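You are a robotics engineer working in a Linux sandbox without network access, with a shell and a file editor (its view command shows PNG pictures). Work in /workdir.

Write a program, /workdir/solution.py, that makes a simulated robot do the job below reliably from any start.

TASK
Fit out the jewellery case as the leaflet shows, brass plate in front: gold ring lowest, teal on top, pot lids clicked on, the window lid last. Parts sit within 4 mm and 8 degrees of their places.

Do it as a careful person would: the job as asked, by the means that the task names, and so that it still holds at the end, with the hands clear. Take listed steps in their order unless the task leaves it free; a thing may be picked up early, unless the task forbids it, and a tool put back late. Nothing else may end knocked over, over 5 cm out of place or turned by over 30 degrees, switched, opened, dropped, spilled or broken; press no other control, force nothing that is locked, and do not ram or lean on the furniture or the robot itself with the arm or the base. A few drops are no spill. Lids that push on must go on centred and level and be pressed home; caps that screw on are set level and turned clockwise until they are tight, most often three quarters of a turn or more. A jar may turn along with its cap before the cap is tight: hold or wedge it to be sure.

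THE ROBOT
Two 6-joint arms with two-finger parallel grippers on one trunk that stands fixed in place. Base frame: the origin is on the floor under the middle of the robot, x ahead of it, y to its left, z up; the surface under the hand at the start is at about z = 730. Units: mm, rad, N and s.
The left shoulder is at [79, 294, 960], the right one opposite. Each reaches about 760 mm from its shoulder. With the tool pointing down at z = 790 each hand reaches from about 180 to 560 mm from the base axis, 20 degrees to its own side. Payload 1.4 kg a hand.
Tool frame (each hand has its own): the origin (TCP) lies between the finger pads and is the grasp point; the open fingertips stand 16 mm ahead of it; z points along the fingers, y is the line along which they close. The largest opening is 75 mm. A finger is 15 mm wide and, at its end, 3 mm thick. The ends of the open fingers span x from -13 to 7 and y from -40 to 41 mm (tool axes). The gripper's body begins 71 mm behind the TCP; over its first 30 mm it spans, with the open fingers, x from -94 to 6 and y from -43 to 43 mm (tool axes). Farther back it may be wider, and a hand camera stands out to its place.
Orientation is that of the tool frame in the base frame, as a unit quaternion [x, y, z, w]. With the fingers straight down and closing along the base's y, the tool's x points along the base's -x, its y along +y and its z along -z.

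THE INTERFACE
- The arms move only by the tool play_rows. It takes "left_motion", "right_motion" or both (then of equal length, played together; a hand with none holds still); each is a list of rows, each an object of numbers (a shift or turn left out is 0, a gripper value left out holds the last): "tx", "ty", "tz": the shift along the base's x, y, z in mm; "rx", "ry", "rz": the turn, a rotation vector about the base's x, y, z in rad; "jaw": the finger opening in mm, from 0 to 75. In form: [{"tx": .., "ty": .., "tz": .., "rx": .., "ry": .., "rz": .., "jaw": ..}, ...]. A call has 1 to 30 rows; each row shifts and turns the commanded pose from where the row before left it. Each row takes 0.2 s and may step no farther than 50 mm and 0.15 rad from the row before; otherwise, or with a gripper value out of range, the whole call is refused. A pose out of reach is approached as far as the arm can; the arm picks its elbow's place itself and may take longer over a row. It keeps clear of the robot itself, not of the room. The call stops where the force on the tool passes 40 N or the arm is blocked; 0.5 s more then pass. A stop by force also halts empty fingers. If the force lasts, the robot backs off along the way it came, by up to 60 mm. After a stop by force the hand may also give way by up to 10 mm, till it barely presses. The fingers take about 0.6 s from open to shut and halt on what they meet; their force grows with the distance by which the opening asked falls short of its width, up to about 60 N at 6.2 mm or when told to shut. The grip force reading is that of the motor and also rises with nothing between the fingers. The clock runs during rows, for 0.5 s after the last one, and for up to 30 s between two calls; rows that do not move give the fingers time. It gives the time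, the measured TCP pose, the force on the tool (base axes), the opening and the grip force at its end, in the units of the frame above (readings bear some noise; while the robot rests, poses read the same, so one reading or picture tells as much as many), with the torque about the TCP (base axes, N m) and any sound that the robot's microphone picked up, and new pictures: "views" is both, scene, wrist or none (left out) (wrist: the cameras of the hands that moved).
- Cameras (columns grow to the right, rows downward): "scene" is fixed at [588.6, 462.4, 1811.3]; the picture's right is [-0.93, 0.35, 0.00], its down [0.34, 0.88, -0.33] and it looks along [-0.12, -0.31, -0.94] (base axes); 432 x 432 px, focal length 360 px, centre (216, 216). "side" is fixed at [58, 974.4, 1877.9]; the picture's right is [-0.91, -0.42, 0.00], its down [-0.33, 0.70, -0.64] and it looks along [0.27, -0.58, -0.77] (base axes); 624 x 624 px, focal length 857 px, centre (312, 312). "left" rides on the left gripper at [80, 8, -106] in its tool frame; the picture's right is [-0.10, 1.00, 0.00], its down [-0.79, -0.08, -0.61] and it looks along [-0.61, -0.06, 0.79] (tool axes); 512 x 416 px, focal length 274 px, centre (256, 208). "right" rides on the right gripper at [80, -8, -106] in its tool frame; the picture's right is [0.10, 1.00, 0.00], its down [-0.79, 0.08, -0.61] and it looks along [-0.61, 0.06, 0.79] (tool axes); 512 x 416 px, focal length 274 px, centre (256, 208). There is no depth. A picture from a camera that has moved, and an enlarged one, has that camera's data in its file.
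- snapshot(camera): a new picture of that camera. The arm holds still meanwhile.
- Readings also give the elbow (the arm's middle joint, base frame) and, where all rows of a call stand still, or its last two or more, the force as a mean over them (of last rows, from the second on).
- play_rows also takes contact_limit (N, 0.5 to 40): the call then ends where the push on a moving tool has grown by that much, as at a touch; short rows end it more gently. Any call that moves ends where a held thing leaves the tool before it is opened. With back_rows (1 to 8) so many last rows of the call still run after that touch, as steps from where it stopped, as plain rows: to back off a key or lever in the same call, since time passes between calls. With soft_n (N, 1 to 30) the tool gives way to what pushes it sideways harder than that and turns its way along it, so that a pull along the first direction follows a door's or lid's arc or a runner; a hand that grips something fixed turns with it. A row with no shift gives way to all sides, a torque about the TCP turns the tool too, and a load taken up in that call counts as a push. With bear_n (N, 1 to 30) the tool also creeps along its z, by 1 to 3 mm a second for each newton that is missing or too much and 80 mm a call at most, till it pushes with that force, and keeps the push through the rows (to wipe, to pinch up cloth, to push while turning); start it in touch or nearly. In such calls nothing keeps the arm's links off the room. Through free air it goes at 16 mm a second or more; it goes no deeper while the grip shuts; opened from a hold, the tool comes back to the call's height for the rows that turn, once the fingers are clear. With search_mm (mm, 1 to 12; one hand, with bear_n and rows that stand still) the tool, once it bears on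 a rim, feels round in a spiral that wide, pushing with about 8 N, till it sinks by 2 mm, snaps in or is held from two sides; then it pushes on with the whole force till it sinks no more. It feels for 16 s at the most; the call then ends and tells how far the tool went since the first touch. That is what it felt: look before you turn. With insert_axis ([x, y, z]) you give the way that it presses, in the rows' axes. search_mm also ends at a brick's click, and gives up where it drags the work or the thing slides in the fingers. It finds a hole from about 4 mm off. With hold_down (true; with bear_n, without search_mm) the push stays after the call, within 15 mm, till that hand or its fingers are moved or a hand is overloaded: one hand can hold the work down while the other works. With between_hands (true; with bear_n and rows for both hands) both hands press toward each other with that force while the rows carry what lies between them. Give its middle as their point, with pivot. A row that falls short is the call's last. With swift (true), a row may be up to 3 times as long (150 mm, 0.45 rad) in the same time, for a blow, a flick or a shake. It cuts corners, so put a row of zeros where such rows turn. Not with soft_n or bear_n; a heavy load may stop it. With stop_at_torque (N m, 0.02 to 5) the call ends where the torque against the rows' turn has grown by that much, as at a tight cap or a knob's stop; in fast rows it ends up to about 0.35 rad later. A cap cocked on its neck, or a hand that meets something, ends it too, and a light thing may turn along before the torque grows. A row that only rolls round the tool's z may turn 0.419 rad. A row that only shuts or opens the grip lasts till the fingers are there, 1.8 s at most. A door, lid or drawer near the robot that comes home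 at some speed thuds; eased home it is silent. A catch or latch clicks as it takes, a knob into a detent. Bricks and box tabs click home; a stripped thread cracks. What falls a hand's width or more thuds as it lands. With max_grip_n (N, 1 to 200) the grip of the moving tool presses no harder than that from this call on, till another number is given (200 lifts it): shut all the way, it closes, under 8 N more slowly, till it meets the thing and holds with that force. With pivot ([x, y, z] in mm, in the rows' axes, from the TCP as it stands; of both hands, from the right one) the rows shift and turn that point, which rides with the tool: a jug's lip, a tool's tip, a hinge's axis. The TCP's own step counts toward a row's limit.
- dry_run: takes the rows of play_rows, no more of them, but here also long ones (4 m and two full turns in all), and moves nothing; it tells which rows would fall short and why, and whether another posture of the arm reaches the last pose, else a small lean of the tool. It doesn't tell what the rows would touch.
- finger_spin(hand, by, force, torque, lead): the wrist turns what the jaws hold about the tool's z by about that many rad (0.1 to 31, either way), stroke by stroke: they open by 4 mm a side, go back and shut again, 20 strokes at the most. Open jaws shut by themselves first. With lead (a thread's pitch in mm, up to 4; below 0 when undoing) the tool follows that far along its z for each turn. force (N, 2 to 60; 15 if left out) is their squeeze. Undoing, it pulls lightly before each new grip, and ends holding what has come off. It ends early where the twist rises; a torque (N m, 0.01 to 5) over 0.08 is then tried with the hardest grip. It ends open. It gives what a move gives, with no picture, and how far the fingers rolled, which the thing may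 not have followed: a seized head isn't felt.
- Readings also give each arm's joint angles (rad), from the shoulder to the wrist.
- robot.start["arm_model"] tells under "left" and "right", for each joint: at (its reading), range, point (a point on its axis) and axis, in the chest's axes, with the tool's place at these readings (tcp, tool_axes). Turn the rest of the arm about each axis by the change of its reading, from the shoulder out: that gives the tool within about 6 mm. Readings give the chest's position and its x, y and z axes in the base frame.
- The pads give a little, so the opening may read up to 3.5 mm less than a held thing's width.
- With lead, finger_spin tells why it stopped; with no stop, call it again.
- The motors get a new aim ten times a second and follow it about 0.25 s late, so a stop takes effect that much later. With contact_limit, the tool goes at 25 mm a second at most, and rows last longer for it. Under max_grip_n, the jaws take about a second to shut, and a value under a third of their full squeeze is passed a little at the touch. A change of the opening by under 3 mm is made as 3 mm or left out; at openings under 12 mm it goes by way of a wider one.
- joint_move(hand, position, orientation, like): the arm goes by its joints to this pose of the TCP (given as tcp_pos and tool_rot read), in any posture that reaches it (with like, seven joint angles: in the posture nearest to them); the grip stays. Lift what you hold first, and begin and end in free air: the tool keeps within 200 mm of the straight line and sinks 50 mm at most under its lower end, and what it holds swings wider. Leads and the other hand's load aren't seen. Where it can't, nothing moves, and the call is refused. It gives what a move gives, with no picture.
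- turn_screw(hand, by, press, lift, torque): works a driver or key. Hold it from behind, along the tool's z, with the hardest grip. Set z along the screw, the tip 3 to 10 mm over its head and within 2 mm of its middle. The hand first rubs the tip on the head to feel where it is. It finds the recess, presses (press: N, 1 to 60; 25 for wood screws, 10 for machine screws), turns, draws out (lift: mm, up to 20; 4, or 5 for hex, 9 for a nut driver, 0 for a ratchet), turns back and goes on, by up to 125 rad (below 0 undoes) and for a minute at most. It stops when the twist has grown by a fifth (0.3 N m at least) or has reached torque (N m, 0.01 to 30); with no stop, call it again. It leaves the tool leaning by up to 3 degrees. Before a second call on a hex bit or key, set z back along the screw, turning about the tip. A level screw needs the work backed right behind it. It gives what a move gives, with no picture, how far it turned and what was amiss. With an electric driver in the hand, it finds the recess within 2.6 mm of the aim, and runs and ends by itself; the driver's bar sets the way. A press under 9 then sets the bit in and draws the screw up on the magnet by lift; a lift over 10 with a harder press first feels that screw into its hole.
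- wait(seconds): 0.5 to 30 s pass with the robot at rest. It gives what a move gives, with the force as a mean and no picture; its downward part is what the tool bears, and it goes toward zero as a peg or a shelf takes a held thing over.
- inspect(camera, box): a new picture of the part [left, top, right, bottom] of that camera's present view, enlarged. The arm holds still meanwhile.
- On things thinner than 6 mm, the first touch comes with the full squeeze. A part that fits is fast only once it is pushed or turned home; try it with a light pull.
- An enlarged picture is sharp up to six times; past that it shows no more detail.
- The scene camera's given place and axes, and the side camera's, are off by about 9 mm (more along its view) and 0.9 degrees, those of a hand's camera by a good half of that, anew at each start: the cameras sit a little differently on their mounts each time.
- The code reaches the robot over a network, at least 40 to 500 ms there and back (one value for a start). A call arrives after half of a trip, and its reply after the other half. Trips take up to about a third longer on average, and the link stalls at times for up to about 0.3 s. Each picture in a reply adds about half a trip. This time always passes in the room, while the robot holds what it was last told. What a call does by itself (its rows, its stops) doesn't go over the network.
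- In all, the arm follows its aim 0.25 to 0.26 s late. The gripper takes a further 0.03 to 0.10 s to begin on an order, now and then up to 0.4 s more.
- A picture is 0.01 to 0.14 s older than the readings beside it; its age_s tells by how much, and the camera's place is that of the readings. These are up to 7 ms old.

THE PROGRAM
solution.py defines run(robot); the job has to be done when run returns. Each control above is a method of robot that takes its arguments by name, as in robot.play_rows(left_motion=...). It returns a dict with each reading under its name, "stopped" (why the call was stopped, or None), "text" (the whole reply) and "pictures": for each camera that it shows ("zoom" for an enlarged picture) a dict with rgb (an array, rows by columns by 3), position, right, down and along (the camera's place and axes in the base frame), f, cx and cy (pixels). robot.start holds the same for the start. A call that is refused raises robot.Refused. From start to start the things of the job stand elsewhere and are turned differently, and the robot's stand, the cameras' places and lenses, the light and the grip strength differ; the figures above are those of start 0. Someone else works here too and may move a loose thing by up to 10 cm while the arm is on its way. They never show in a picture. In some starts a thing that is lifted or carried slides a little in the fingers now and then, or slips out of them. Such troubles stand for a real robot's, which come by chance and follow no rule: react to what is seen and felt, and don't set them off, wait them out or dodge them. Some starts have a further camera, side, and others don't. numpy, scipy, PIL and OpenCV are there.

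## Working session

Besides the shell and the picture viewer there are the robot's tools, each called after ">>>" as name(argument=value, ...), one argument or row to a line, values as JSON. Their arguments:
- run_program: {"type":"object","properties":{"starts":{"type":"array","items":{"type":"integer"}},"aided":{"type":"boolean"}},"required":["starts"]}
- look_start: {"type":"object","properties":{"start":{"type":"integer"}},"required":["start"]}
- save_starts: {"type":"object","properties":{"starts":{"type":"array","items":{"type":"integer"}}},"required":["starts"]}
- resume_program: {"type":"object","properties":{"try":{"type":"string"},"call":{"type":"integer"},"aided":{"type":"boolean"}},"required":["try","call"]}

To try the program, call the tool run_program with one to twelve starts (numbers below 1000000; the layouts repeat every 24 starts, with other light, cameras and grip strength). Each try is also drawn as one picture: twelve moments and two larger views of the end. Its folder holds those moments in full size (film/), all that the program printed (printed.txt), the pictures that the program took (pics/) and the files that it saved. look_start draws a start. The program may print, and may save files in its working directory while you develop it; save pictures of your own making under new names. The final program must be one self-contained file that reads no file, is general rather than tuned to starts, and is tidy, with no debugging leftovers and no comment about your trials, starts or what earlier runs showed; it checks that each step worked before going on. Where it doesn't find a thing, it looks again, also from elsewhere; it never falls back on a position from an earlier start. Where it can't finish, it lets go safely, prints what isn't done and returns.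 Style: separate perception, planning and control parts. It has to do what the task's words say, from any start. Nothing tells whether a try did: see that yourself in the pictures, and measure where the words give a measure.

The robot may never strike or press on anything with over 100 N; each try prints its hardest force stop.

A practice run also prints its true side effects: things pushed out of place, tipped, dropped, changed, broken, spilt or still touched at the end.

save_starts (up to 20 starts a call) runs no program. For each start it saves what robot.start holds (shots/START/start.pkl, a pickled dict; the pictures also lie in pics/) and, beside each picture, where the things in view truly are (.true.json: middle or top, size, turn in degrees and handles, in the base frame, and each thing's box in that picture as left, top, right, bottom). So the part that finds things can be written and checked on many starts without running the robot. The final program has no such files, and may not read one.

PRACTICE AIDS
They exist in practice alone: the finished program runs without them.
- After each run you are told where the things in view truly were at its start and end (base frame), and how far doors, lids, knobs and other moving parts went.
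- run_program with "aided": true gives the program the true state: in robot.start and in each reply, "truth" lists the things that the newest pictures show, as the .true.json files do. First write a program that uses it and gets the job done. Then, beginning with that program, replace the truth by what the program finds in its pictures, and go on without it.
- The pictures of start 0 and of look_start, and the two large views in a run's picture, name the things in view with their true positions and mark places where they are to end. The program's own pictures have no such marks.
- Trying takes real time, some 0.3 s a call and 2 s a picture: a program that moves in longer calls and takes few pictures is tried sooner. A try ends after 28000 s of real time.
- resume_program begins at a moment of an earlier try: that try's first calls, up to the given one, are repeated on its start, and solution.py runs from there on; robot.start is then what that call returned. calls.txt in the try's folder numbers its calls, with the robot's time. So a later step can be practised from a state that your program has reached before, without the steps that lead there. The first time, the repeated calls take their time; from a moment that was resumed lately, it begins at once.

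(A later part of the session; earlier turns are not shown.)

```bash
cd /workdir; cat src/30_view.py; cat src/20_arm.py
```

```text
# ============================================================================ perception

Outline = namedtuple('Outline', 'points pixels normals index')
Fit = namedtuple('Fit', 'pose support count information')

OPPONENT = np.array([[0.33, 0.34, 0.33], [0.8, -0.8, 0], [0.35, 0.35, -0.7]], np.float32)

# Hue in degrees, how far it may be off, and the ranges of saturation and of brightness.
COLOURS = {'pink': (-27, 17, (0.22, 0.85), (0.15, 2)), 'blue': (226, 20, (0.36, 2), (0.1, 2)),
           'red': (0, 12, (0.38, 2), (0.08, 2)), 'green': (150, 26, (0.3, 2), (0.08, 2)),
           'gold': (42, 20, (0.3, 2), (0.05, 2)), 'teal': (188, 20, (0.3, 2), (0.1, 2)),
           'white': (0, 999, (-1, 0.22), (0.45, 2)), 'silver': (0, 999, (-1, 0.27), (-1, 2)),
           'black': (0, 999, (-1, 0.4), (-1, 0.52)), 'pine': (41, 22, (0.15, 2), (0.2, 2)),
           'walnut': (13, 16, (0.22, 2), (0.08, 2))}


def _edge_weight(contrast):
    return contrast ** 2 / (contrast ** 2 + 0.05 ** 2)


def _percent(shares):
    return np.round(100 * shares).astype(np.int8)


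class View:
    """One picture, the pose of its camera, and the hands that are in its foreground."""

    def __init__(self, picture, camera, hands=()):
        self.rgb, self.camera, self.hands = picture['rgb'], camera, list(hands)
        self.focal, self.centre = picture['f'], np.array([picture['cx'], picture['cy']]) - 0.5
        self.size = np.array(self.rgb.shape[1::-1])
        self.channels = self.rgb.astype(np.float32) @ OPPONENT.T
        self._edge_maps, self._colour_maps = {}, {}

    def project(self, points):
        local = apply(inverse(self.camera), points)
        return self.focal * local[..., :2] / np.maximum(local[..., 2:], 1.0) + self.centre

    def sees(self, points, others=(), border=5):
        """Which points are in the picture and not hidden by the hands or other bodies."""
        pixels = self.project(points)
        seen = ((pixels > border) & (pixels < self.size - border - 1)).all(-1)
        for body in [*others, *self.hands]:
            seen[seen] = ~body.hides(points[seen], self.camera[:3, 3])
        return seen

    def move(self, motion):
        """Correct the place of the camera and of the hands."""
        self.camera, self.hands = motion @ self.camera, [Body(hand.shape, motion @ hand.pose) for hand in self.hands]

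    def scale(self, points):
        """Pixels to the mm at these points."""
        return self.focal / norm(points - self.camera[:3, 3], axis=-1)

    def likeness(self, colour, points):
        """How well the picture matches a named colour at each point, from 0 to 1."""
        if colour not in self._colour_maps:
            hue, *levels = cv2.split(cv2.cvtColor(self.rgb.astype(np.float32) / 255, cv2.COLOR_RGB2HSV))
            middle, spread, *ranges = COLOURS[colour]
            match = np.exp(-(wrap(hue - middle, 360) / spread) ** 4)
            for level, (low, high) in zip(levels, ranges):
                match *= np.clip(np.minimum(level - low, high - level) / 0.12 + 0.5, 0, 1)
            self._colour_maps[colour] = np.pad(_percent(match[1:-1, 1:-1]), 1)
        column, row = np.moveaxis(self.project(points).round().clip(0, self.size - 1).astype(int), -1, 0)
        return self._colour_maps[colour][row, column] / 100

    def outline(self, shape, pose, others=(), spacing=4.0):
        """Evenly spread points on the edges that a shape would show at a pose."""
        spine, along, radius = apply(pose, shape.ridges[:, :3]), shape.ridges[:, 3:6] @ pose[:3, :3].T, shape.ridges[:, 6:]
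        index = np.r_[np.arange(len(spine)), np.flatnonzero(radius)]
        sign = np.where(np.arange(len(index)) < len(spine), 1, -1)[:, None]
        spine, along, radius = spine[index], along[index], radius[index]
        sight = self.camera[:3, 3] - spine
        across = np.cross(sight, along)
        sine = np.minimum(radius / (norm(across, axis=1, keepdims=True) + 1e-9), 1)
        points = spine + radius * (sign * unit(across) * np.sqrt(1 - sine ** 2) + np.cross(along, unit(across)) * sine)
        pixels = self.project(points)
        heading = unit(self.project(points + 0.1 * along) - pixels)
        cells = pixels // spacing @ [4, 4000] + np.arctan2(heading[:, 1], heading[:, 0]) % np.pi // 0.8
        keep = np.flatnonzero(norm(across, axis=1) > 0.2 * norm(sight, axis=1))
        keep = keep[self.sees(points[keep], [Body(shape, pose), *others])]
        keep = keep[np.unique(cells[keep], return_index=True)[1]]
        return Outline(points[keep], pixels[keep], heading[keep, ::-1] * [-1, 1], index[keep])

    def edges_near(self, pixels, normals, reach):
        """The four clearest edges on a line through each pixel: their offsets and weights."""
        steps = np.arange(-reach - 3, reach + 3.01, 0.5)
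        profile = 0
        for aside in (-1.5, 0, 1.5):
            at = (pixels + aside * normals[:, ::-1] * [-1, 1])[:, None] + steps[:, None] * normals[:, None]
            profile += cv2.remap(self.channels, at.astype(np.float32), None, cv2.INTER_CUBIC,
                                 borderMode=cv2.BORDER_REPLICATE) / 3
        slope = 2 * norm(gaussian_filter1d(profile, 1.2, axis=1, order=1), axis=2)
        contrast = slope / (gaussian_filter1d(profile[..., 0], 3, axis=1) + 25)
        peaks = np.zeros(slope.shape, bool)
        peaks[:, 5:-5] = (slope[:, 5:-5] >= slope[:, 4:-6]) & (slope[:, 5:-5] > slope[:, 6:-4])
        contrast *= peaks & (contrast > 0.015)
        row, best = np.arange(len(slope))[:, None], np.argsort(-contrast, axis=1)[:, :4].clip(1, len(steps) - 2)
        before, top, after = (slope[row, best + k] for k in (-1, 0, 1))
        fraction = ((before - after) / np.minimum(before - 2 * top + after, -1e-6)).clip(-1, 1)
        return steps[best] + fraction / 4, _edge_weight(contrast[row, best])

    def sensitivity(self, points, normals, pivot):
        """How far outline points move along their normals when the body is nudged about a pivot."""
        local = apply(inverse(self.camera), points)
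        depth = local[:, 2:]
        pull = np.c_[normals, -np.sum(normals * local[:, :2], axis=1, keepdims=True) / depth] * self.focal / depth
        pull = pull @ self.camera[:3, :3].T
        return np.c_[pull, np.cross(points - pivot, pull)]

    def edge_maps(self, blur):
        """For eight directions, how clearly an edge faces that way at each pixel, in percent."""
        if blur not in self._edge_maps:
            smooth = cv2.GaussianBlur(self.channels, (0, 0), blur)
            dx, dy = cv2.Sobel(smooth, -1, 1, 0) / 8, cv2.Sobel(smooth, -1, 0, 1) / 8
            xx, xy, yy = (np.einsum('ijk,ijk->ij', a, b) for a, b in ((dx, dx), (dx, dy), (dy, dy)))
            angles = np.arange(8, dtype=np.float32)[:, None, None] * np.pi / 4
            slopes = np.sqrt(np.abs((xx + yy) / 2 + (xx - yy) / 2 * np.cos(angles) + xy * np.sin(angles)))
            clear = np.tanh((slopes - np.roll(slopes, 4, axis=0)) * blur / (smooth[..., 0] + 25) / 0.07)
            clear[:, [0, -1]] = clear[:, :, [0, -1]] = 0
            self._edge_maps[blur] = _percent(np.maximum(clear, -0.3))
        return self._edge_maps[blur]

    def match(self, outline, offsets, blur):
        """How well the outline lies on edges when it is shifted by each of the offsets."""
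        points = apply(inverse(self.camera), outline.points).astype(np.float32)
        moves = (offsets @ self.camera[:3, :3]).astype(np.float32)
        scale = np.float32(self.focal) / np.maximum(points[:, 2] + moves[:, 2:], 1)
        column, row = (np.clip((points[:, k] + moves[:, k, None]) * scale + np.float32(self.centre[k] + 0.5),
                               0, int(self.size[k] - 1)).astype(np.int32) for k in (0, 1))
        direction = (np.arctan2(outline.normals[:, 1], outline.normals[:, 0]) * 8 / np.pi).round().astype(int) % 8
        return self.edge_maps(blur)[direction, row, column].sum(1) / 100


def belief(sigmas, pose=np.eye(4)):
    """The information matrix of a pose that is known to within sigmas along and about the axes of a frame."""
    axes = np.kron(np.eye(2), pose[:3, :3])
    return axes @ np.diag(np.array(sigmas, float) ** -2) @ axes.T


def refine(views, shape, pose, prior, others=(), expected=None, reaches=(7, 4, 3, 2.5)):
    """Pull a shape's outline onto the edges in some pictures, held toward the expected pose by a prior.

    The reaches tell how many pixels away an edge is sought in each round.
    """
    expected = pose if expected is None else expected
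    for reach in reaches:
        outlines = [(view, view.outline(shape, pose, others)) for view in views]
        pieces = [(*view.edges_near(outline.pixels, outline.normals, reach), view.sensitivity(outline.points, outline.normals, pose[:3, 3]))
                  for view, outline in outlines if len(outline.points) >= 8]
        if not pieces:
            return Fit(pose, 0.0, 0, np.zeros((6, 6)))
        offsets, weights, rows = map(np.vstack, zip(*pieces))
        sigma, step, back = reach / 2 - 0.55, np.zeros(6), difference(expected, pose)
        for _ in range(8):
            agreement = weights * np.exp(-0.5 * ((offsets - (rows @ step)[:, None]) / sigma) ** 2)
            share = agreement / (agreement.sum(1, keepdims=True) + 0.15)
            information = rows.T @ (rows * share.sum(1, keepdims=True)) / (2 * sigma) ** 2
            step = np.linalg.solve(information + prior, rows.T @ (share * offsets).sum(1) / (2 * sigma) ** 2 + prior @ back)
        pose = nudged(pose, step)
    return Fit(pose, agreement.max(1).mean(), len(rows), information)


def sweep(views, shape, poses, offsets, step, others=(), keep=3):
    """The best few distinct combinations of the given poses and of offsets that are a step apart, with their scores."""
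    found = []
    for pose in poses:
        outlines = [view.outline(shape, pose, others, spacing=5.0) for view in views]
        scores = sum(view.match(outline, offsets, max(1.5, round(0.9 * step * view.scale(pose[:3, 3])))) for view, outline in zip(views, outlines))
        scores /= sum(len(outline.points) for outline in outlines) + 12
        for _ in range(keep):
            best = scores.argmax()
            found.append((scores[best], shift(offsets[best]) @ pose))
            scores[norm(offsets - offsets[best], axis=1) < 3 * step] = -1
    return sorted(found, key=lambda item: -item[0])[:keep]


def settle(views, shape, poses, offsets, step, prior, others=(), keep=3):
    """Fits of a shape, refined from the likeliest of the given poses and offsets."""
    found = sweep(views, shape, poses, offsets, step, others, keep)
    pixels = step * max(view.scale(poses[0][:3, 3]) for view in views)
    reaches = [reach for reach in (16, 10, 6) if reach < 4 * pixels] + [4, 3, 2.5]
    return [refine(views, shape, pose, prior, others, reaches=reaches) for score, pose in found if score >= found[0][0] - 0.15 * abs(found[0][0])]

# ============================================================================ models of the arms

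JOINTS = [0, 1, 3, 4, 5, 6]
STAND_TOP = 876.0


def _spin(axis, angles):
    """Rotation matrices about one coordinate axis for an array of angles."""
    i, j = (axis + 1) % 3, (axis + 2) % 3
    out = np.zeros(np.shape(angles) + (3, 3))
    out[..., axis, axis] = 1
    out[..., i, i] = out[..., j, j] = np.cos(angles)
    out[..., j, i] = np.sin(angles)
    out[..., i, j] = -out[..., j, i]
    return out


def stand_room(points):
    """How far points are from where the robot halts before its own stand: the top plate and the two pedestals on it."""
    x, y, z = np.moveaxis(points, -1, 0)
    plate = np.max([x - 163, z - STAND_TOP, np.abs(y) - 450], axis=0)
    return np.minimum(plate, np.maximum(np.hypot(x - 60, np.abs(y) - 300) - 75, z - 1060))


class Kinematics:
    """A yaw joint, three pitch joints, a side joint and a roll joint, solved in closed form.

    Angles are counted right-handed from the pose with arm and tool pointing straight up.
    """

    ZERO = np.array([0, 0, 0, 0, np.pi / 2, 0])

    def __init__(self, start, side):
        model = start['arm_model'][side]
        points = np.array(model['point'])[JOINTS] + np.round(start['chest position'])
        axes = unit(np.array(model['axis'])[JOINTS])
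        motion, at, along = np.eye(4), [], []
        for point, axis, angle in zip(points, axes, self.ZERO - np.array(model['at'])[JOINTS]):
            at.append(apply(motion, point))
            along.append(motion[:3, :3] @ axis)
            motion = motion @ turn(axis * angle, point)
        tcp = apply(motion, model['tcp'] + np.round(start['chest position']))
        wrist = np.r_[at[5][:2], at[4][2]]
        self.signs = np.sign(np.sum(along * np.array([Z, Y, Y, Y, X, Z]), axis=1))
        self.limits = np.sort(self.angles(np.array(model['range']).T), axis=0)
        self.base = np.r_[at[0][:2], at[1][2]]
        self.links = np.diff([self.base, at[1], at[2], at[3], wrist, tcp], axis=0) * [1, 0, 1]
        self.straight = -np.arctan2(self.links[2, 0], self.links[2, 2])

    def angles(self, readings):
        return (np.asarray(readings)[..., JOINTS] - self.ZERO) * self.signs

    def chain(self, q):
        """The tool pose, a point on each joint axis, and the axes."""
        rotation, point, points, axes = np.eye(3), self.base, [], []
        for axis, angle, link in zip((2, 1, 1, 1, 0, 2), q, (0, 1, 2, 3, None, 4)):
            points.append(point)
            axes.append(rotation[:, axis])
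            rotation = rotation @ _spin(axis, angle)
            if link is not None:
                point = point + rotation @ self.links[link]
        return frame(rotation, point), np.array(points), np.array(axes)

    def pose(self, q):
        return self.chain(q)[0]

    def jacobian(self, q, point=None):
        pose, points, axes = self.chain(q)
        point = pose[:3, 3] if point is None else point
        return np.vstack([np.cross(axes, point - points).T, axes.T])

    def solve(self, poses):
        """Elbow-up joint angles for one pose or many, and how far they are from any limit."""
        rotation = poses[..., :3, :3]
        wrist = poses[..., :3, 3] - rotation @ self.links[4] - self.base
        heading = np.arctan2(wrist[..., 1], wrist[..., 0])
        local = _spin(2, -heading) @ rotation
        pitch = np.arctan2(local[..., 0, 2], local[..., 2, 2]) % (2 * np.pi)
        out = np.hypot(wrist[..., 0], wrist[..., 1]) - self.links[0, 0] - self.links[3, 2] * np.sin(pitch)
        up = wrist[..., 2] - self.links[3, 2] * np.cos(pitch)
        upper, fore = norm(self.links[1]), norm(self.links[2])
        cosine = (out ** 2 + up ** 2 - upper ** 2 - fore ** 2) / (2 * upper * fore)
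        bend = np.arccos(np.clip(cosine, -1, 1))
        shoulder = np.arctan2(out, up) - np.arctan2(fore * np.sin(bend), upper + fore * np.cos(bend))
        elbow = bend + self.straight
        q = np.stack([heading, shoulder, elbow, pitch - shoulder - elbow,
                      -np.arcsin(np.clip(local[..., 1, 2], -1, 1)),
                      np.arctan2(local[..., 1, 0], local[..., 1, 1])], -1)
        room = np.minimum(q - self.limits[0], self.limits[1] - q).min(-1)
        return q, np.minimum(room, np.where(cosine < 1, bend - 0.2, 0.8 - cosine))

    def confined(self, q):
        """The nearest joint angles that the arm can be told to take."""
        low = self.limits[0].copy()
        low[2] = self.straight + 0.1
        return np.clip(q, low + 0.005, self.limits[1] - 0.005)

    def nearest(self, pose):
        """Joint angles for a pose; where it is out of reach, the tool leans as little as will bring it there."""
        across = unit(np.cross(Z, pose[:3, 3] - self.base))
        q, room = self.solve(pose)
        if room < 0.03:
            leans = np.array(sorted(span(0.6, 0.01), key=abs))
            q, room = self.solve(np.array([turn(across * lean, pose[:3, 3]) @ pose for lean in leans]))
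            q = q[np.argmax(np.minimum(room, 0.03) - 0.1 * np.abs(leans))]
        return self.confined(q)

    def limbs(self, q):
        """Balls, as centre and radius, that cover the arm and its hand."""
        pose, points, _ = self.chain(q)
        spine = np.vstack([np.linspace(a, b, 7) for a, b in itertools.pairwise(points[1:5])])
        return np.vstack([np.c_[spine, np.full(len(spine), 50)], np.pad(apply(pose, Gripper(75).skin()[::5]), ((0, 0), (0, 1)), constant_values=8)])

    def weight_torques(self, q):
        """Roughly what the arm's own weight puts on each joint, in N m."""
        pose, points, axes = self.chain(q)
        masses = [(1.3, points[1:3].mean(0), 2), (1.0, points[2:4].mean(0), 3), (0.6, points[3:5].mean(0), 4),
                  (0.25, apply(pose, [-44, 0, -130]), 5), (0.7, apply(pose, [-40, 0, -80]), 6)]
        torques = np.zeros(6)
        for mass, centre, carriers in masses:
            lever = centre - points[:carriers]
            torques[:carriers] += 0.00981 * mass * (lever[:, 0] * axes[:carriers, 1] - lever[:, 1] * axes[:carriers, 0])
        return torques

    def motor_angles(self, reply, side):
        """The joint readings, sharpened by the finer readings of the tool and the elbow."""
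        q = self.angles(reply[f'{side}_joint angles'])
        tool = frame(Rotation.from_quat(reply[f'{side}_tool_rot']).as_matrix(), reply[f'{side}_tcp_pos'])
        pose, points, _ = self.chain(q)
        rows = np.vstack([self.jacobian(q), self.jacobian(q, points[2])[:3] * [1, 1, 0, 0, 0, 0], np.eye(6)])
        misses = np.r_[difference(tool, pose), reply[f'{side}_elbow'] - points[2], np.zeros(6)]
        noise = np.repeat([0.12, 0.0009, 0.15, 0.0006], [3, 3, 3, 6])
        return q + np.linalg.lstsq(rows / noise[:, None], misses / noise, rcond=None)[0]
```

```bash
cd /workdir; cat exp/e18.py; for s in 48 118; do echo == $s; grep -E "EXP|TROUBLE|RESULT|mode" runs/035_start$s/out.txt | cut -c1-200 | head -40; done; cat dev/mk.py dev/rv.py
```

```text
PARTCAP=900;TIMECAP=1500
_rng=np.random.default_rng(int(time.time()*1e3)%100000);_mode=['A']
_insert=Job.insert
def insert(self,part,move):
    hand,kind=move.hand,part.kind
    if kind not in (POT,POST): return _insert(self,part,move)
    a=_rng.uniform(0,6.3);off=shift(2*np.array([np.cos(a),np.sin(a),0]))
    def seat(): return off@self.pose_over(part,np.eye(4),0)
    out=outward_of(hand,seat())
    log('MODE',_mode[0],part.name,'offset',off[:2,3]@np.c_[out[:2],np.cross(Z,out)[:2]],describe(move,part,self.scene))
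    tol=np.array([1,1,1,.025,.025,.1])
    def show(tag): 
        d=difference(hand.pose@inverse(hand.grasp.pose),self.pose_over(part,np.eye(4),0));log('  ',tag,'out %.1f lat %.1f z %.1f'%(d[:3]@out,d[:3]@np.cross(Z,out),d[2]),d[3:]/DEG,hand.force)
    if _mode[0]=='A':
        hand.go(straight(hand.pose,shift(40*Z)@seat()@hand.grasp.pose),speed=10)
        self.watch(hand,part)
        hand.sink(shift(4.5*Z)@seat()@hand.grasp.pose,hand.foot,tol,8);hand.relax();show('before')
        t=_R.time
        r=hand.robot.play_rows(**{hand.side+'_motion':[{}]*6},bear_n=8,search_mm=5,insert_axis=[0,0,-1])
        hand.partner.take_in(r);hand.take_in(r);show('after %.0fs'%(_R.time-t))
        hand.restart();show('restart')
    else:
        def tipped(o,h):
            s=seat();return shift(o*out+h*Z)@turn(-np.cross(Z,out)*10*DEG,s[:3,3]-22*out)@s@hand.grasp.pose
        hand.go(straight(hand.pose,tipped(4,36)),speed=10)
        self.watch(hand,part)
        edge=apply(inverse(tipped(0,0)),seat()[:3,3]-22*out)
        hand.sink(tipped(4,5),edge,tol,8);show('low')
        hand.trim(tipped(4,4),edge,tol,2);show('trim')
        hand.sink(tipped(4,-3.5),edge,tol,3.5);show('down')
        for o in (0,-4):
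            hand.creep(tipped(o,-1.5),edge,tol);show('drag')
    self.let_go(hand,move.parting,nearest_twin(kind,destination(self.scene,part),part.pose))
Job.insert=insert
def experiment(job):
    job.survey()
    sc=job.scene;k=int(_rng.integers(2))
    pots=[p for p in sc.parts if p.kind is POT]+[p for p in sc.parts if p.kind is POST]
    for part in pots*3:
        _mode[0]='AB'[k%2];k+=1
        if part is pots[-1]: k+=1
        try:
            job.move_part(part)
            while not part.inside: job.move_part(part)
            e=job.examine(part);d=difference(part.pose,nearest_twin(part.kind,sc.case@part.place,part.pose))
            log('RESULT',_mode[0],part.name,d[:3],'tilt %.1f'%(tilt_of(part.pose)/DEG))
        except Trouble as t: log('TROUBLE',t);job.recover(t)
== 48
57| RESULT A green pot [ 0.4 -0.4  2.5] tilt 1.8
127| RESULT B red pot [-0.2 -0.1  2.3] tilt 0.9
161| RESULT A white pot [ 6.7 -6.5  3.7] tilt 0.1
200| RESULT B ring post [ 4.5  0.6  3.8] tilt 7.8
236| RESULT B green pot [-0.7  1.3  0.9] tilt 0.5
266| RESULT A red pot [ 0.6  0.1  2.2] tilt 1.6
302| RESULT B white pot [ 0.0  0.1  1.9] tilt 0.5
338| RESULT A ring post [13.9 -4.1  3.8] tilt 0.1
371| RESULT A green pot [ 0.4  0.1 -1.0] tilt 1.1
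== 118
97| RESULT A green pot [19.7 -6.1  4.0] tilt 0.2
156| RESULT B red pot [-0.3 -0.1  0.1] tilt 0.5
211| RESULT A white pot [ 8.6  0.3  3.7] tilt 5.7
248| RESULT B ring post [ 0.2 -0.0 -1.7] tilt 0.5
289| RESULT B green pot [ 0.5  0.8 -0.4] tilt 1.0
323| RESULT A red pot [ 5.4 -2.1  3.2] tilt 9.2
361| RESULT B white pot [ 0.1 -0.3  1.5] tilt 0.7
"""mk.py [stop=K] [from=RUN:K] [extra.py]  -> solution.py with the dev harness"""
import sys,glob,base64,zlib,pickle,py_compile
s=''.join(open(f).read() for f in sorted(glob.glob('/workdir/src/*.py')));stop=99;state='';extra=''
for a in sys.argv[1:]:
    if a.startswith('stop='): stop=int(a[5:])
    elif a.startswith('from='):
        run,k=a[5:].split(':');run=glob.glob(f'/workdir/runs/{run}*')[0];raw=open(f'{run}/ck{k}.pkl','rb').read();state=base64.b64encode(zlib.compress(raw)).decode();print('resume',run,'call',pickle.loads(raw)['calls'])
    else: extra+=open(a).read()
open('/workdir/solution.py','w').write(s+open('/workdir/dev/harness.py').read()+f'\nSTOP={stop}\nSTATE={state!r}\n'+extra)
py_compile.compile('/workdir/solution.py',doraise=True)
"""helpers to replay kept views"""
exec(open('/workdir/dev/lib.py').read())
_src=open('/workdir/dev/harness.py').read()
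exec(_src[_src.index('def scene_from'):_src.index('def light')])
class Run:
    def __init__(s,name):
        s.d=glob.glob(f'/workdir/runs/{name}*')[0];s.K=pickle.load(open(s.d+'/kept.pkl','rb'))
        s.P=[(f[:-5]+'.png',json.load(open(f))) for f in sorted(glob.glob(s.d+'/pics/*.json'),key=lambda f:(int(f.split('/')[-1].split('_')[0]),f)) if '/000_' not in f]
    def entry(s,call):
        tag,c,vs,st,gr=min(s.K,key=lambda k:abs(k[1]-call));views=[]
        frac=c/s.K[-1][1]
        for vc,cam,f,ce,hands in vs:
            cands=[(abs(i/len(s.P)-frac)*60+norm(np.array(j['position'])-cam[:3,3])/10+1e3*(abs(j['f']-f)+abs(j['cx']-.5-ce[0])+abs(j['cy']-.5-ce[1])>.3),i) for i,(p,j) in enumerate(s.P)]
            i=min(cands)[1];p,j=s.P[i];j=dict(j,rgb=cv2.imread(p)[:,:,::-1]);views.append(View(j,cam,[Body(Gripper(g),q) for q,g in hands]));views[-1].file=p
        return tag,views,scene_from(st),gr
```

```bash
cd /workdir; cat src/10_shapes.py; cat dev/harness.py 2>/dev/null | head -150; ls dev
```

```text
# ============================================================================ models of the things

class Shape:
    """A rigid shape with its origin in the middle of its foot.

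    Its solid is a union of rounded blocks and of tubes about z. What a camera can see of it is
    listed as ridges: points along a line, the line's direction, and the radius with which the
    surface curves round that line (zero for a sharp edge).
    """

    STEP = 2.0

    def __init__(self):
        self.blocks, self.tubes = [], []
        self.ridges = np.zeros((0, 7))

    def _add(self, points, tangents, radius):
        points, tangents = np.broadcast_arrays(np.atleast_2d(points), np.atleast_2d(tangents))
        self.ridges = np.vstack([self.ridges, np.c_[points, unit(tangents), np.full(len(points), radius)]])
        return self

    def line(self, *corners, radius=0.0):
        for a, b in itertools.pairwise(np.array(corners, float)):
            count = max(1, int(norm(b - a) / self.STEP))
            self._add(a + np.outer(np.arange(count) + 0.5, b - a) / count, b - a, radius)
        return self

    def arc(self, centre, size, first=X, second=Y, angle=2 * np.pi, radius=0.0):
        count = max(8, int(size * angle / self.STEP * 1.5))
        angles = (np.arange(count)[:, None] + 0.5) * angle / count
        return self._add(centre + size * (np.cos(angles) * first + np.sin(angles) * second),
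                         np.cos(angles) * second - np.sin(angles) * first, radius)

    def circle(self, size, z, radius=0.0):
        return self.arc(Z * z, size, radius=radius)

    def ball(self, centre, radius):
        return self._add(centre, grid(*[span(1, 1)] * 3)[14:], radius)

    def rectangle(self, x, y, z):
        return self.line((-x, -y, z), (x, -y, z), (x, y, z), (-x, y, z), (-x, -y, z))

    def block(self, low, high, radius=0.0, edges=False):
        low, high = np.minimum(low, high) + radius, np.maximum(low, high) - radius
        self.blocks.append(((low + high) / 2, (high - low) / 2, radius))
        if edges:
            corners = grid(*zip(low, high))
            for a, b in itertools.combinations(corners, 2):
                if np.count_nonzero(a - b) == 1:
                    self.line(a, b, radius=radius)
            for corner in corners if radius else ():
                self.ball(corner, radius)
        return self

    def tube(self, inner, outer, bottom, top):
        self.tubes.append((inner or -outer, outer, bottom, top))
        return self.line(Z * bottom, Z * top, radius=outer)

    @cached_property
    def bounds(self):
        corners = [centre + sign * (half + radius) for centre, half, radius in self.blocks for sign in (-1, 1)]
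        corners += [corner for _, r, low, high in self.tubes for corner in ((-r, -r, low), (r, r, high))]
        corners = np.array(corners, float).reshape(-1, 3)
        return corners.min(0, initial=np.inf), corners.max(0, initial=-np.inf)

    @cached_property
    def core(self):
        """Some points that are spread through the solid."""
        low, high = self.bounds
        points = np.random.default_rng(0).uniform(low, high, (1500, 3))
        return points[self.distance(points) < -0.7][:70]

    @cached_property
    def hull(self):
        """Points on the sharp edges and round the rounded ones, to judge how far the shape extends."""
        points = grid(*np.linspace(*self.bounds, 9).T)
        slopes = np.stack([self.distance(points + 0.1 * axis) - self.distance(points - 0.1 * axis) for axis in np.eye(3)], -1)
        distance = self.distance(points)
        return (points - unit(slopes) * distance[:, None])[distance > -0.01][::2]

    def hides(self, points, eye):
        """Which points the solid hides from an eye."""
        if self.tubes or any(radius for _, _, radius in self.blocks):
            return _ray_depth(self, points, eye) < -0.25
        hidden = np.zeros(len(points), bool)
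        for centre, half, _ in self.blocks:
            enter, leave = _crossing(points, eye, centre - half + 0.1, centre + half - 0.1)
            hidden |= enter < leave
        return hidden

    def distance(self, points):
        """Signed distance of points from the solid."""
        x, y, z = np.moveaxis(points, -1, 0).copy()
        nearest = np.full(x.shape, np.inf)
        for centre, half, radius in self.blocks:
            beyond = [np.abs(along - middle) - size for along, middle, size in zip((x, y, z), centre, half)]
            nearest = np.minimum(nearest, _box_distance(beyond) - radius)
        out = np.sqrt(x * x + y * y) if self.tubes else None
        for inner, outer, bottom, top in self.tubes:
            nearest = np.minimum(nearest, _box_distance([np.maximum(inner - out, out - outer), np.maximum(bottom - z, z - top)]))
        return nearest


def _box_distance(beyond):
    """Signed distance from a box, given how far points are beyond its faces along each axis."""
    return np.sqrt(sum(np.maximum(each, 0) ** 2 for each in beyond)) + np.minimum(reduce(np.maximum, beyond), 0)


def _crossing(points, eye, low, high):
    """At what shares of the way from each point to the eye that way enters and leaves a box."""
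    way = eye - points + 1e-9
    a, b = (low - points) / way, (high - points) / way
    return np.maximum(largest(np.minimum(a, b)), 0), np.minimum(-largest(-np.maximum(a, b)), 1)


def _ray_depth(shape, points, eye):
    """The least signed distance from a shape on the way from each point to the eye."""
    low, high = shape.bounds
    enter, leave = _crossing(points, eye, low - 1, high + 1)
    depth, near = np.full(len(points), np.inf), enter < leave
    shares = enter[near, None] + (leave - enter)[near, None] * np.linspace(0, 1, 32) ** 1.5
    depth[near] = shape.distance(points[near, None] + shares[..., None] * (eye - points[near, None])).min(-1)
    return depth


class Body:
    """A shape at a pose."""

    def __init__(self, shape, pose):
        self.shape, self.pose = shape, pose
        self.low, self.high = shape.bounds

    def hides(self, points, eye):
        back = inverse(self.pose)
        return self.shape.hides(apply(back, points), apply(back, eye))

    def distance(self, points, within):
        """Signed distance of points from the body; exact only for those that are within a margin."""
        local = apply(inverse(self.pose), points)
        near = largest(np.maximum(self.low - local, local - self.high)) < within
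        out = np.full(near.shape, float(within))
        out[near] = np.minimum(self.shape.distance(local[near]), within)
        return out


class Assembly:
    """Bodies that are fitted to a picture as one shape."""

    def __init__(self, bodies):
        self.bodies = bodies
        self.ridges = np.vstack([np.c_[apply(body.pose, body.shape.ridges[:, :3]), body.shape.ridges[:, 3:6] @ body.pose[:3, :3].T,
                                       body.shape.ridges[:, 6]] for body in bodies])

    @cached_property
    def core(self):
        return np.stack([apply(body.pose, body.shape.core[:30]) for body in self.bodies], 1).reshape(-1, 3)

    @cached_property
    def bounds(self):
        return self.ridges[:, :3].min(0), self.ridges[:, :3].max(0)

    def hides(self, points, eye):
        hidden = np.zeros(len(points), bool)
        for body in self.bodies:
            hidden[~hidden] = body.hides(points[~hidden], eye)
        return hidden


class Gripper:
    """The hand at one opening, in the tool frame."""

    # Along a finger: z, x of its back edge, and its inner and outer face beyond half the opening.
    PROFILE = np.array([[-71, -94, 2.7, 26], [-54, -94, 2.7, 25.5], [-50, -80, 2.5, 23.8], [-38, -57, 1.9, 18.7],
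                        [-28, -42.8, 1.4, 14.5], [-16, -32.7, 0.8, 9.5], [-9, -26.8, 0.45, 7.05],
                        [-2, -20.85, 0.1, 5.95], [8, -12.7, 0, 4.15], [15.8, -5.2, 0, 2.75]])
    FRONT, TIP, EYE = 6.0, 15.8, (80, 0, -106)
    bounds = np.array([-94, -66, -150]), np.array([FRONT, 66, TIP])

    def __init__(self, gap):
        self.gap = gap

    def hides(self, points, eye):
        return _ray_depth(self, points, eye) < 1.0

    def distance(self, points):
        x, y, z = np.moveaxis(points, -1, 0)
        back, inner, outer = (np.interp(z, self.PROFILE[:, 0], column) for column in self.PROFILE.T[1:])
        side = np.abs(y) - self.gap / 2
        fingers = reduce(np.maximum, [x - self.FRONT, back - x, z - self.TIP, -72 - z, inner - side, side - outer])
        housing = reduce(np.maximum, [x - self.FRONT, -94 - x, z + 53, np.abs(y) - 45])
        return np.minimum(fingers, housing)

    def edges(self):
        """The edges of the open fingers that the hand's own camera sees."""
        shape = Shape()
        z, back, inner, outer = self.PROFILE[3:].T
        for sign in (1, -1):
            def y(beyond):
                return sign * (self.gap / 2 + beyond)
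            shape.line(*zip(np.full(len(z), self.FRONT), y(outer), z), (self.FRONT, y(0), self.TIP),
                       *list(zip(back, y(inner), z))[:0:-1])
            shape.line((self.FRONT, y(0.2), 0), (self.FRONT, y(2.75), -38))
        return shape

    def skin(self):
        """Points that cover the fingers, the housing, the wrist and the camera."""
        z = np.r_[np.arange(self.TIP, -20, -4), np.arange(-22, -72, -8)]
        back, inner, outer = (np.interp(z, self.PROFILE[:, 0], column) for column in self.PROFILE.T[1:])
        points = [np.c_[self.FRONT + share * (back - self.FRONT), sign * (self.gap / 2 + face), z]
                  for share in (0, 0.25, 0.5, 0.75, 1) for face in (inner, outer) for sign in (1, -1)]
        points.append(grid(np.linspace(-94, self.FRONT, 6), span(45, 15), [-54, -90]))
        points.append(grid([-75, -44, -13], [-30, 0, 30], [-130, -180, -230, -270]))
        points.append(grid([20, 45], [-12, 12], [-112]))
        points.append(grid([70, 85, 100], [-22, 0, 22], [-100, -115, -132]))
        return np.vstack(points)


import time,pickle,base64,traceback,zlib,os
np.set_printoptions(precision=1,suppress=True,linewidth=220,floatmode='fixed',sign=' ')
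_out=open('out.txt','w');_t0=time.time();_kept=[];_creeps=[];_hops=[];_R=None;os.makedirs('k',exist_ok=True)
def log(*a): print('%d|'%(_R.calls if _R else 0),*a,file=_out,flush=True)
PARTCAP=330;TIMECAP=9000
class Proxy:
    def __init__(s,robot,start,calls): s.r=robot;s.start=start;s.Refused=robot.Refused;s.calls=s.mark=calls;s.time=0;s.truth={}
    def __getattr__(s,n):
        def f(**k):
            s.calls+=1
            if s.calls-s.mark>PARTCAP or time.time()-_t0>TIMECAP: log('CAP');raise Stop
            r=getattr(s.r,n)(**k);s.time=r.get('time',s.time)
            for p in (r.get('pictures') or {}).values(): p['call']=s.calls
            extra=[l[:260] for l in r['text'].split('\n') if l.strip() and not l.startswith(('picture','left joints allow','right joints allow','time:','stops so far','left_','right_','chest '))]
            if n not in('inspect','snapshot') and (r.get('stopped') or extra): log('   TEXT',r.get('stopped'),extra)
            if r.get('truth'): s.truth=r['truth']
            return r
        return f
_vi=View.__init__
def _vinit(s,picture,camera,hands=()): _vi(s,picture,camera,hands);s.call=picture.get('call',0)
View.__init__=_vinit
def keep(tag,views,bodies):
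    ims=[]
    for v in views:
        im=np.ascontiguousarray(v.rgb[:,:,::-1])
        for b in bodies:
            if not v.sees(apply(b.pose,b.shape.ridges[::7,:3])).any(): continue
            for p in v.outline(b.shape,b.pose,[o for o in bodies if o is not b],spacing=6).pixels: cv2.circle(im,tuple(int(round(c*16)) for c in p),10,(0,255,255),-1,cv2.LINE_AA,4)
        cv2.putText(im,'%d %s'%(v.call,tag),(3,410),0,.5,(255,255,255),1);ims.append(im)
    while len(ims)>2 and len(ims)%3: ims.append(ims[0]*0)
    cv2.imwrite('k/%04d.jpg'%_R.calls,np.vstack([np.hstack(ims[i:i+3]) for i in range(0,len(ims),3)]),[1,88])
    _kept.append((tag,_R.calls,[(v.call,v.camera,v.focal,v.centre,[(h.pose,h.shape.gap) for h in v.hands]) for v in views],scene_state(_J.scene),[h.grasp and tuple(h.grasp) for h in _J.hands]))
def describe(m,p,sc):
    t=p.pose@m.start@m.grasp.pose;g=(m.release if m.halt else destination(sc,p)@m.release)
    rel='halt(%d,%d)t%d'%(*g[:2,3],tilt_of(g)/DEG) if m.halt else 'h%d t%d'%(lowest(p.shape,m.release)+.5,tilt_of(m.release)/DEG+.5)
    mis=min(norm(difference(m.start@tw,np.eye(4))[3:]) for tw in p.kind.twins)/DEG
    return '%s w%d o%d s%d/%d%s %s c%.1f'%(m.hand.side[0].upper(),m.grasp.width,m.opening,np.arccos(min(1,-t[2,2]))/DEG+.5,np.arccos(min(1,-(g@m.grasp.pose)[2,2]))/DEG+.5,' mis%d'%mis if mis>1 else '',rel,m.cost)
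def scene_state(sc): return dict(case=sc.case,table=sc.table,rack=sc.rack and sc.rack.pose,parts=[(p.name,p.place,p.pose,p.inside,[sc.parts.index(o) for o in p.onto],p.racked) for p in sc.parts])
def scene_from(st):
    sc=Scene(st['case']);sc.table=st['table'];sc.rack=None if st['rack'] is None else Body(RACK,st['rack']);pool=sc.parts;sc.parts=[]
    for name,place,pose,inside,onto,*racked in st['parts']:
        p=next(q for q in pool if q.name==name);pool.remove(p);p.pose=pose;p.inside=inside;p.racked=racked[0] if racked else 'divider' in name
        if p.kind is ROLL: p.place=place
        sc.parts.append(p)
    for p,t in zip(sc.parts,st['parts']): p.onto=[sc.parts[k] for k in t[4]]
    return sc
def light(r): return {k:v for k,v in r.items() if k not in('pictures','truth')}
class Stop(Exception): pass
def checkpoint(job,part):
    if part.inside: return
    k=job.scene.parts.index(part)
    start=light(_R.start);start['pictures']={s:{a:b for a,b in _R.start['pictures'][s].items() if a!='rgb'} for s in('left','right')}
    st=dict(start=start,calls=_R.calls,scene=scene_state(job.scene),busy=[h in job.busy for h in job.hands],
            hands=[dict(kicks=h.kicks,command=h.command,heading=h.heading,motor=h.motor,aim=h.aim,slack=h.slack,reply=light(h.reply),dev=h.calibration.deviations,terms=h.friction.terms,spread=h.friction.spread) for h in job.hands])
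    pickle.dump(st,open('ck%d.pkl'%k,'wb'));pickle.dump(_kept,open('kept.pkl','wb'));pickle.dump(_hops,open('hops.pkl','wb'))
    log('=== %d %s  sim %d real %d cpu %d'%(k,part.name,_R.time,time.time()-_t0,time.process_time()))
    _R.mark=_R.calls
    if k>=STOP: raise Stop
def run(robot):
    global _R,_J
    st=pickle.loads(zlib.decompress(base64.b64decode(STATE))) if STATE else None
    if st:
        for p in st['start']['pictures'].values(): p['rgb']=np.zeros((416,512,3),np.uint8)
    _R=Proxy(robot,st['start'] if st else robot.start,st['calls'] if st else 0);_J=job=Job(_R)
    if st:
        job.scene=scene_from(st['scene']);job.busy={h for h,b in zip(job.hands,st['busy']) if b}
        for h,d in zip(job.hands,st['hands']):
            h.motor,h.aim,h.slack,h.reply,h.picture=d['motor'],d['aim'],d['slack'],d['reply'],None;h.command=d.get('command',h.kinematics.pose(d['aim']));h.calibration.adopt(d['dev']);h.kicks=d.get('kicks',h.kicks);h.heading=d.get('heading',STILL);h.friction.terms,h.friction.spread=d['terms'],d['spread']
    try:
        if 'experiment' in globals(): experiment(job)
        else:
            try: job.do()
            except Trouble as t: log('GIVE UP',t);print('GIVE UP',t)
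            job.withdraw()
    except Stop: print('dev stop')
    except Exception: log(traceback.format_exc());print(traceback.format_exc()[-300:])
    log('END sim %d real %d cpu %d'%(_R.time,time.time()-_t0,time.process_time()));pickle.dump(_kept,open('kept.pkl','wb'));pickle.dump(_hops,open('hops.pkl','wb'))
data.py
dims.py
dims2.py
ed.py
f1.py
final.py
fing.py
fing2.py
harness.py
ks.py
lib.py
lint.py
mk.py
mk.sh
ov.py
plan24.py
rv.py
t1.py
t2.py
t3.py
v1.py
v2.py
v3.py
v4.py
xs.py
```

```bash
cd /workdir; for s in 113 98; do echo == $s; grep -nE "examine|TROUBLE|GIVE|===| plan" runs/034_start$s/out.txt | tail -32 | cut -c1-190; done; cat dev/ks.py; cat dev/lib.py
```

```text
== 113
370:333| TROUBLE no arm can take the ring roll to its place
372:337|  examine ring roll left 70 70 [ 1.1 -4.2  2.7  4.0 -0.0 -1.6]
374:339|  examine ring roll left 57 227 [ 1.2 -2.6  4.1  4.6 -1.0 -0.6]
375:339| TROUBLE no arm can take the ring roll to its place
377:343|  examine ring roll left 55 156 [ 1.0 -2.9  3.7  4.1 -0.8 -0.5]
379:345|  examine ring roll left 55 224 [ 1.0 -2.7  4.2  4.4 -0.9 -0.6]
380:345| TROUBLE no arm can take the ring roll to its place
382:349|  examine ring roll left 71 66 [ 1.3 -0.6  6.6  4.5 -0.4 -1.2]
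384:351|  examine ring roll left 53 225 [ 1.1 -2.6  4.1  4.6 -1.0 -0.4]
385:351| TROUBLE no arm can take the ring roll to its place
387:355|  examine ring roll left 53 158 [-2.9 -2.3  9.6  4.1  3.3 -1.2]
389:357|  examine ring roll left 51 226 [ 0.9 -2.3  4.2  5.1 -0.9 -0.7]
390:357| TROUBLE no arm can take the ring roll to its place
392:361|  examine ring roll left 68 71 [ 1.3 -3.4  2.8  5.4  0.4 -1.9]
394:363|  examine ring roll left 54 224 [ 1.1 -3.0  4.1  3.9 -1.2 -0.5]
395:363| TROUBLE no arm can take the ring roll to its place
397:367|  examine ring roll left 54 155 [-0.2 -2.9  5.5  3.6  0.6 -0.6]
399:369|  examine ring roll left 56 219 [ 1.2 -2.7  4.1  4.3 -1.1 -0.6]
400:369| TROUBLE no arm can take the ring roll to its place
402:373|  examine ring roll left 71 67 [ 2.0 -1.1  6.0  4.6 -1.5 -0.3]
404:375|  examine ring roll left 55 222 [ 0.9 -2.7  4.1  4.3 -1.0 -0.5]
405:375| TROUBLE no arm can take the ring roll to its place
407:379|  examine ring roll left 53 154 [-0.7 -2.9  6.4  3.5  1.2 -0.7]
409:381|  examine ring roll left 55 222 [ 1.2 -2.5  4.1  4.9 -1.0 -0.5]
410:381| TROUBLE no arm can take the ring roll to its place
412:385|  examine ring roll left 69 66 [-0.9  0.7  8.3  4.2 -0.7 -0.9]
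414:387|  examine ring roll left 57 229 [ 1.0 -2.2  4.2  5.6 -0.8 -0.6]
415:387|  plan ring roll L w21 o25 s31/33 h0 t13 c8.7
462:446|  examine ring roll left 51 137 [ 1.7  1.1  5.3 -2.4 -2.1  0.2]
464:449|  examine ring roll left 41 286 [ 0.4 -5.2  3.6  4.1 -0.9 -0.5]
465:449|  plan ring roll L w21 o25 s31/32 h0 t13 c7.1
517:512| GIVE UP the ring roll could not be brought to its place (it does not sit right)
== 98
492:463| TROUBLE no arm can take the ring roll to its place
494:467|  examine ring roll left 71 81 [ 1.9  8.5  0.3 13.3 -0.1 -0.6]
496:470|  examine ring roll left 59 228 [ 1.2  9.0  2.2 13.0 -0.6 -0.5]
497:470| TROUBLE no arm can take the ring roll to its place
499:474|  examine ring roll left 56 145 [ 0.5  7.6  3.0 11.2  0.6 -0.1]
501:477|  examine ring roll left 57 225 [ 1.2  8.1  2.2 11.5 -0.4 -0.4]
502:477| TROUBLE no arm can take the ring roll to its place
504:481|  examine ring roll left 67 72 [-0.5  7.6  3.5  8.7  2.6 -2.1]
506:484|  examine ring roll left 60 213 [ 0.9  7.3  2.1  9.6 -0.2 -0.5]
507:484| TROUBLE no arm can take the ring roll to its place
509:488|  examine ring roll left 47 129 [-4.5  4.3  9.8 13.4  4.9  3.9]
511:491|  examine ring roll left 51 191 [ 2.0  6.6  0.9  9.2 -1.9  0.6]
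512:491| TROUBLE no arm can take the ring roll to its place
514:495|  examine ring roll left 69 67 [-0.9  8.7  5.7  8.9  0.1 -0.7]
516:498|  examine ring roll left 51 180 [ 3.1  5.7 -0.7  8.5 -4.7  2.0]
517:498| TROUBLE no arm can take the ring roll to its place
519:502|  examine ring roll left 59 119 [ 0.6  4.9  6.6 13.3 -5.6  0.6]
521:505|  examine ring roll left 50 182 [ 3.4  5.0 -1.3  8.1 -4.0  1.7]
522:505| TROUBLE no arm can take the ring roll to its place
524:509|  examine ring roll left 69 70 [ 2.7  4.7 -0.9  6.8 -1.7  0.4]
526:512|  examine ring roll left 57 209 [ 0.9  6.9  2.0  8.6 -0.6 -0.5]
527:512| TROUBLE no arm can take the ring roll to its place
529:516|  examine ring roll left 55 137 [ 1.0  5.8  1.3  5.9  0.1 -0.1]
531:519|  examine ring roll left 58 209 [ 0.9  5.7  1.8  6.1 -0.1 -0.4]
532:519| TROUBLE no arm can take the ring roll to its place
534:523|  examine ring roll left 67 75 [ 2.1  4.5 -0.5  5.8 -0.5 -0.2]
536:526|  examine ring roll left 58 209 [ 0.7  7.4  2.2  9.5 -0.0 -0.5]
537:526| TROUBLE no arm can take the ring roll to its place
539:530|  examine ring roll left 54 135 [-1.6  5.8  5.5  9.4  2.7  0.7]
541:533|  examine ring roll left 54 211 [ 1.5  7.7  1.8 10.9 -1.3  0.3]
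542:533| TROUBLE no arm can take the ring roll to its place
543:533| GIVE UP the ring roll could not be brought to its place (no arm can take the ring roll to its place)
"""ks.py RUN call...  -> tmp/m.png montage of kept overlays"""
import sys,glob,cv2,numpy as np,os
run=glob.glob('/workdir/runs/'+sys.argv[1]+'*')[0];tiles=[]
for c in sys.argv[2:]:
    sel=None
    if ':' in c: c,sel=c.split(':')
    im=cv2.imread(f'{run}/k/{int(c):04d}.jpg');t=[im[y:y+416,x:x+512] for y in range(0,im.shape[0],416) for x in range(0,im.shape[1],512)]
    tiles+=t if sel is None else [t[int(sel)]]
cols=min(3,len(tiles)) if len(tiles)!=4 else 2
while len(tiles)%cols: tiles.append(tiles[0]*0)
cv2.imwrite('/workdir/tmp/m.png',np.vstack([np.hstack(tiles[i:i+cols]) for i in range(0,len(tiles),cols)]))
import glob,pickle,sys,time,json
for _f in sorted(glob.glob('/workdir/src/*.py')): exec(compile(open(_f).read(),_f,'exec'))
def log(*a): print(*a)
np.set_printoptions(precision=1,suppress=True,linewidth=200)
def draw(view,items,k=2,box=None):
    im=cv2.resize(np.ascontiguousarray(view.rgb[:,:,::-1]),None,fx=k,fy=k,interpolation=cv2.INTER_CUBIC)
    for o in items:
        for p in (o.pixels if hasattr(o,'pixels') else o): cv2.circle(im,tuple(int(round(((c+.5)*k-.5)*16)) for c in p),14,(0,255,255),-1,cv2.LINE_AA,4)
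    if box is not None:
        b=(np.array(box)*k).astype(int).clip(0);im=im[b[1]:b[3],b[0]:b[2]]
    return im
def mont(ims,cols,f='/workdir/tmp/m.png',w=None):
    if w: ims=[cv2.resize(i,(w,max(1,i.shape[0]*w//i.shape[1])),interpolation=cv2.INTER_AREA if w<i.shape[1] else cv2.INTER_CUBIC) for i in ims]
    H=max(i.shape[0] for i in ims);W=max(i.shape[1] for i in ims)
    ims=[np.pad(i,((0,H-i.shape[0]+2),(0,W-i.shape[1]+2),(0,0))) for i in ims]
    while len(ims)%cols: ims.append(ims[0]*0)
    cv2.imwrite(f,np.vstack([np.hstack(ims[i:i+cols]) for i in range(0,len(ims),cols)]))
def label(im,t):
    im=np.ascontiguousarray(im);cv2.putText(im,t,(3,14),0,.5,(0,0,0),3);cv2.putText(im,t,(3,14),0,.5,(255,255,255),1);return im
def bundle(make,x0,xsig,groups,iters=4,reach=3,log=print):
    """groups: list of dict(views=[(view,arg,others)],pose,expected,prior); make(x,arg)->Shape"""
    x=np.array(x0,float);n=len(x);xsig=np.array(xsig,float)
    for it in range(iters):
        rc=reach[it] if np.ndim(reach) else reach
        H=np.diag(xsig**-2);b=H@(np.array(x0)-x);parts=[];res=[]
        for g in groups:
            A=[];T=[];W=[]
            for v,arg,others in g['views']:
                o=v.outline(make(x,arg),g['pose'],others)
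                if len(o.points)<5: continue
                off,w=v.edges_near(o.pixels,o.normals,rc);sg=rc/2-.55
                ag=w*np.exp(-.5*(off/sg)**2);sh=ag/(ag.sum(1,keepdims=True)+.15);ww=sh.sum(1);t=(sh*off).sum(1)/(ww+1e-9)
                Jp=v.sensitivity(o.points,o.normals,g['pose'][:3,3]);Jx=np.zeros((len(t),n))
                for k in range(n):
                    xx=x.copy();xx[k]+=1e-3;o2=v.outline(make(xx,arg),g['pose'],others)
                    d=o2.pixels[None]-o.pixels[:,None];j=norm(d,axis=2).argmin(1);d=d[np.arange(len(j)),j]
                    Jx[:,k]=np.where(norm(d,axis=1)<.05,(d*o.normals).sum(1)/1e-3,0)
                A.append(np.c_[Jx,Jp]);T.append(t);W.append(ww);res.append((t,ww))
            if not A: parts.append(None);continue
            A=np.vstack(A);T=np.concatenate(T);W=np.concatenate(W)/1.4**2
            N=A.T@(A*W[:,None]);r=A.T@(W*T);N[n:,n:]+=g['prior'];r[n:]+=g['prior']@difference(g['expected'],g['pose'])
            Ci=np.linalg.inv(N[n:,n:]);H+=N[:n,:n]-N[:n,n:]@Ci@N[n:,:n];b+=r[:n]-N[:n,n:]@Ci@r[n:];parts.append((Ci,N[n:,:n],r[n:]))
        dx=np.linalg.solve(H,b);x+=dx
        for g,p in zip(groups,parts):
            if p: g['pose']=nudged(g['pose'],p[0]@(p[2]-p[1]@dx))
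        t=np.concatenate([r[0] for r in res]);w=np.concatenate([r[1] for r in res])
        log(it,'rms',round(np.sqrt((w*t*t).sum()/w.sum()),3),'w',round(w.mean(),2),x)
    log('sd',np.sqrt(np.diag(np.linalg.inv(H))))
    return x
```

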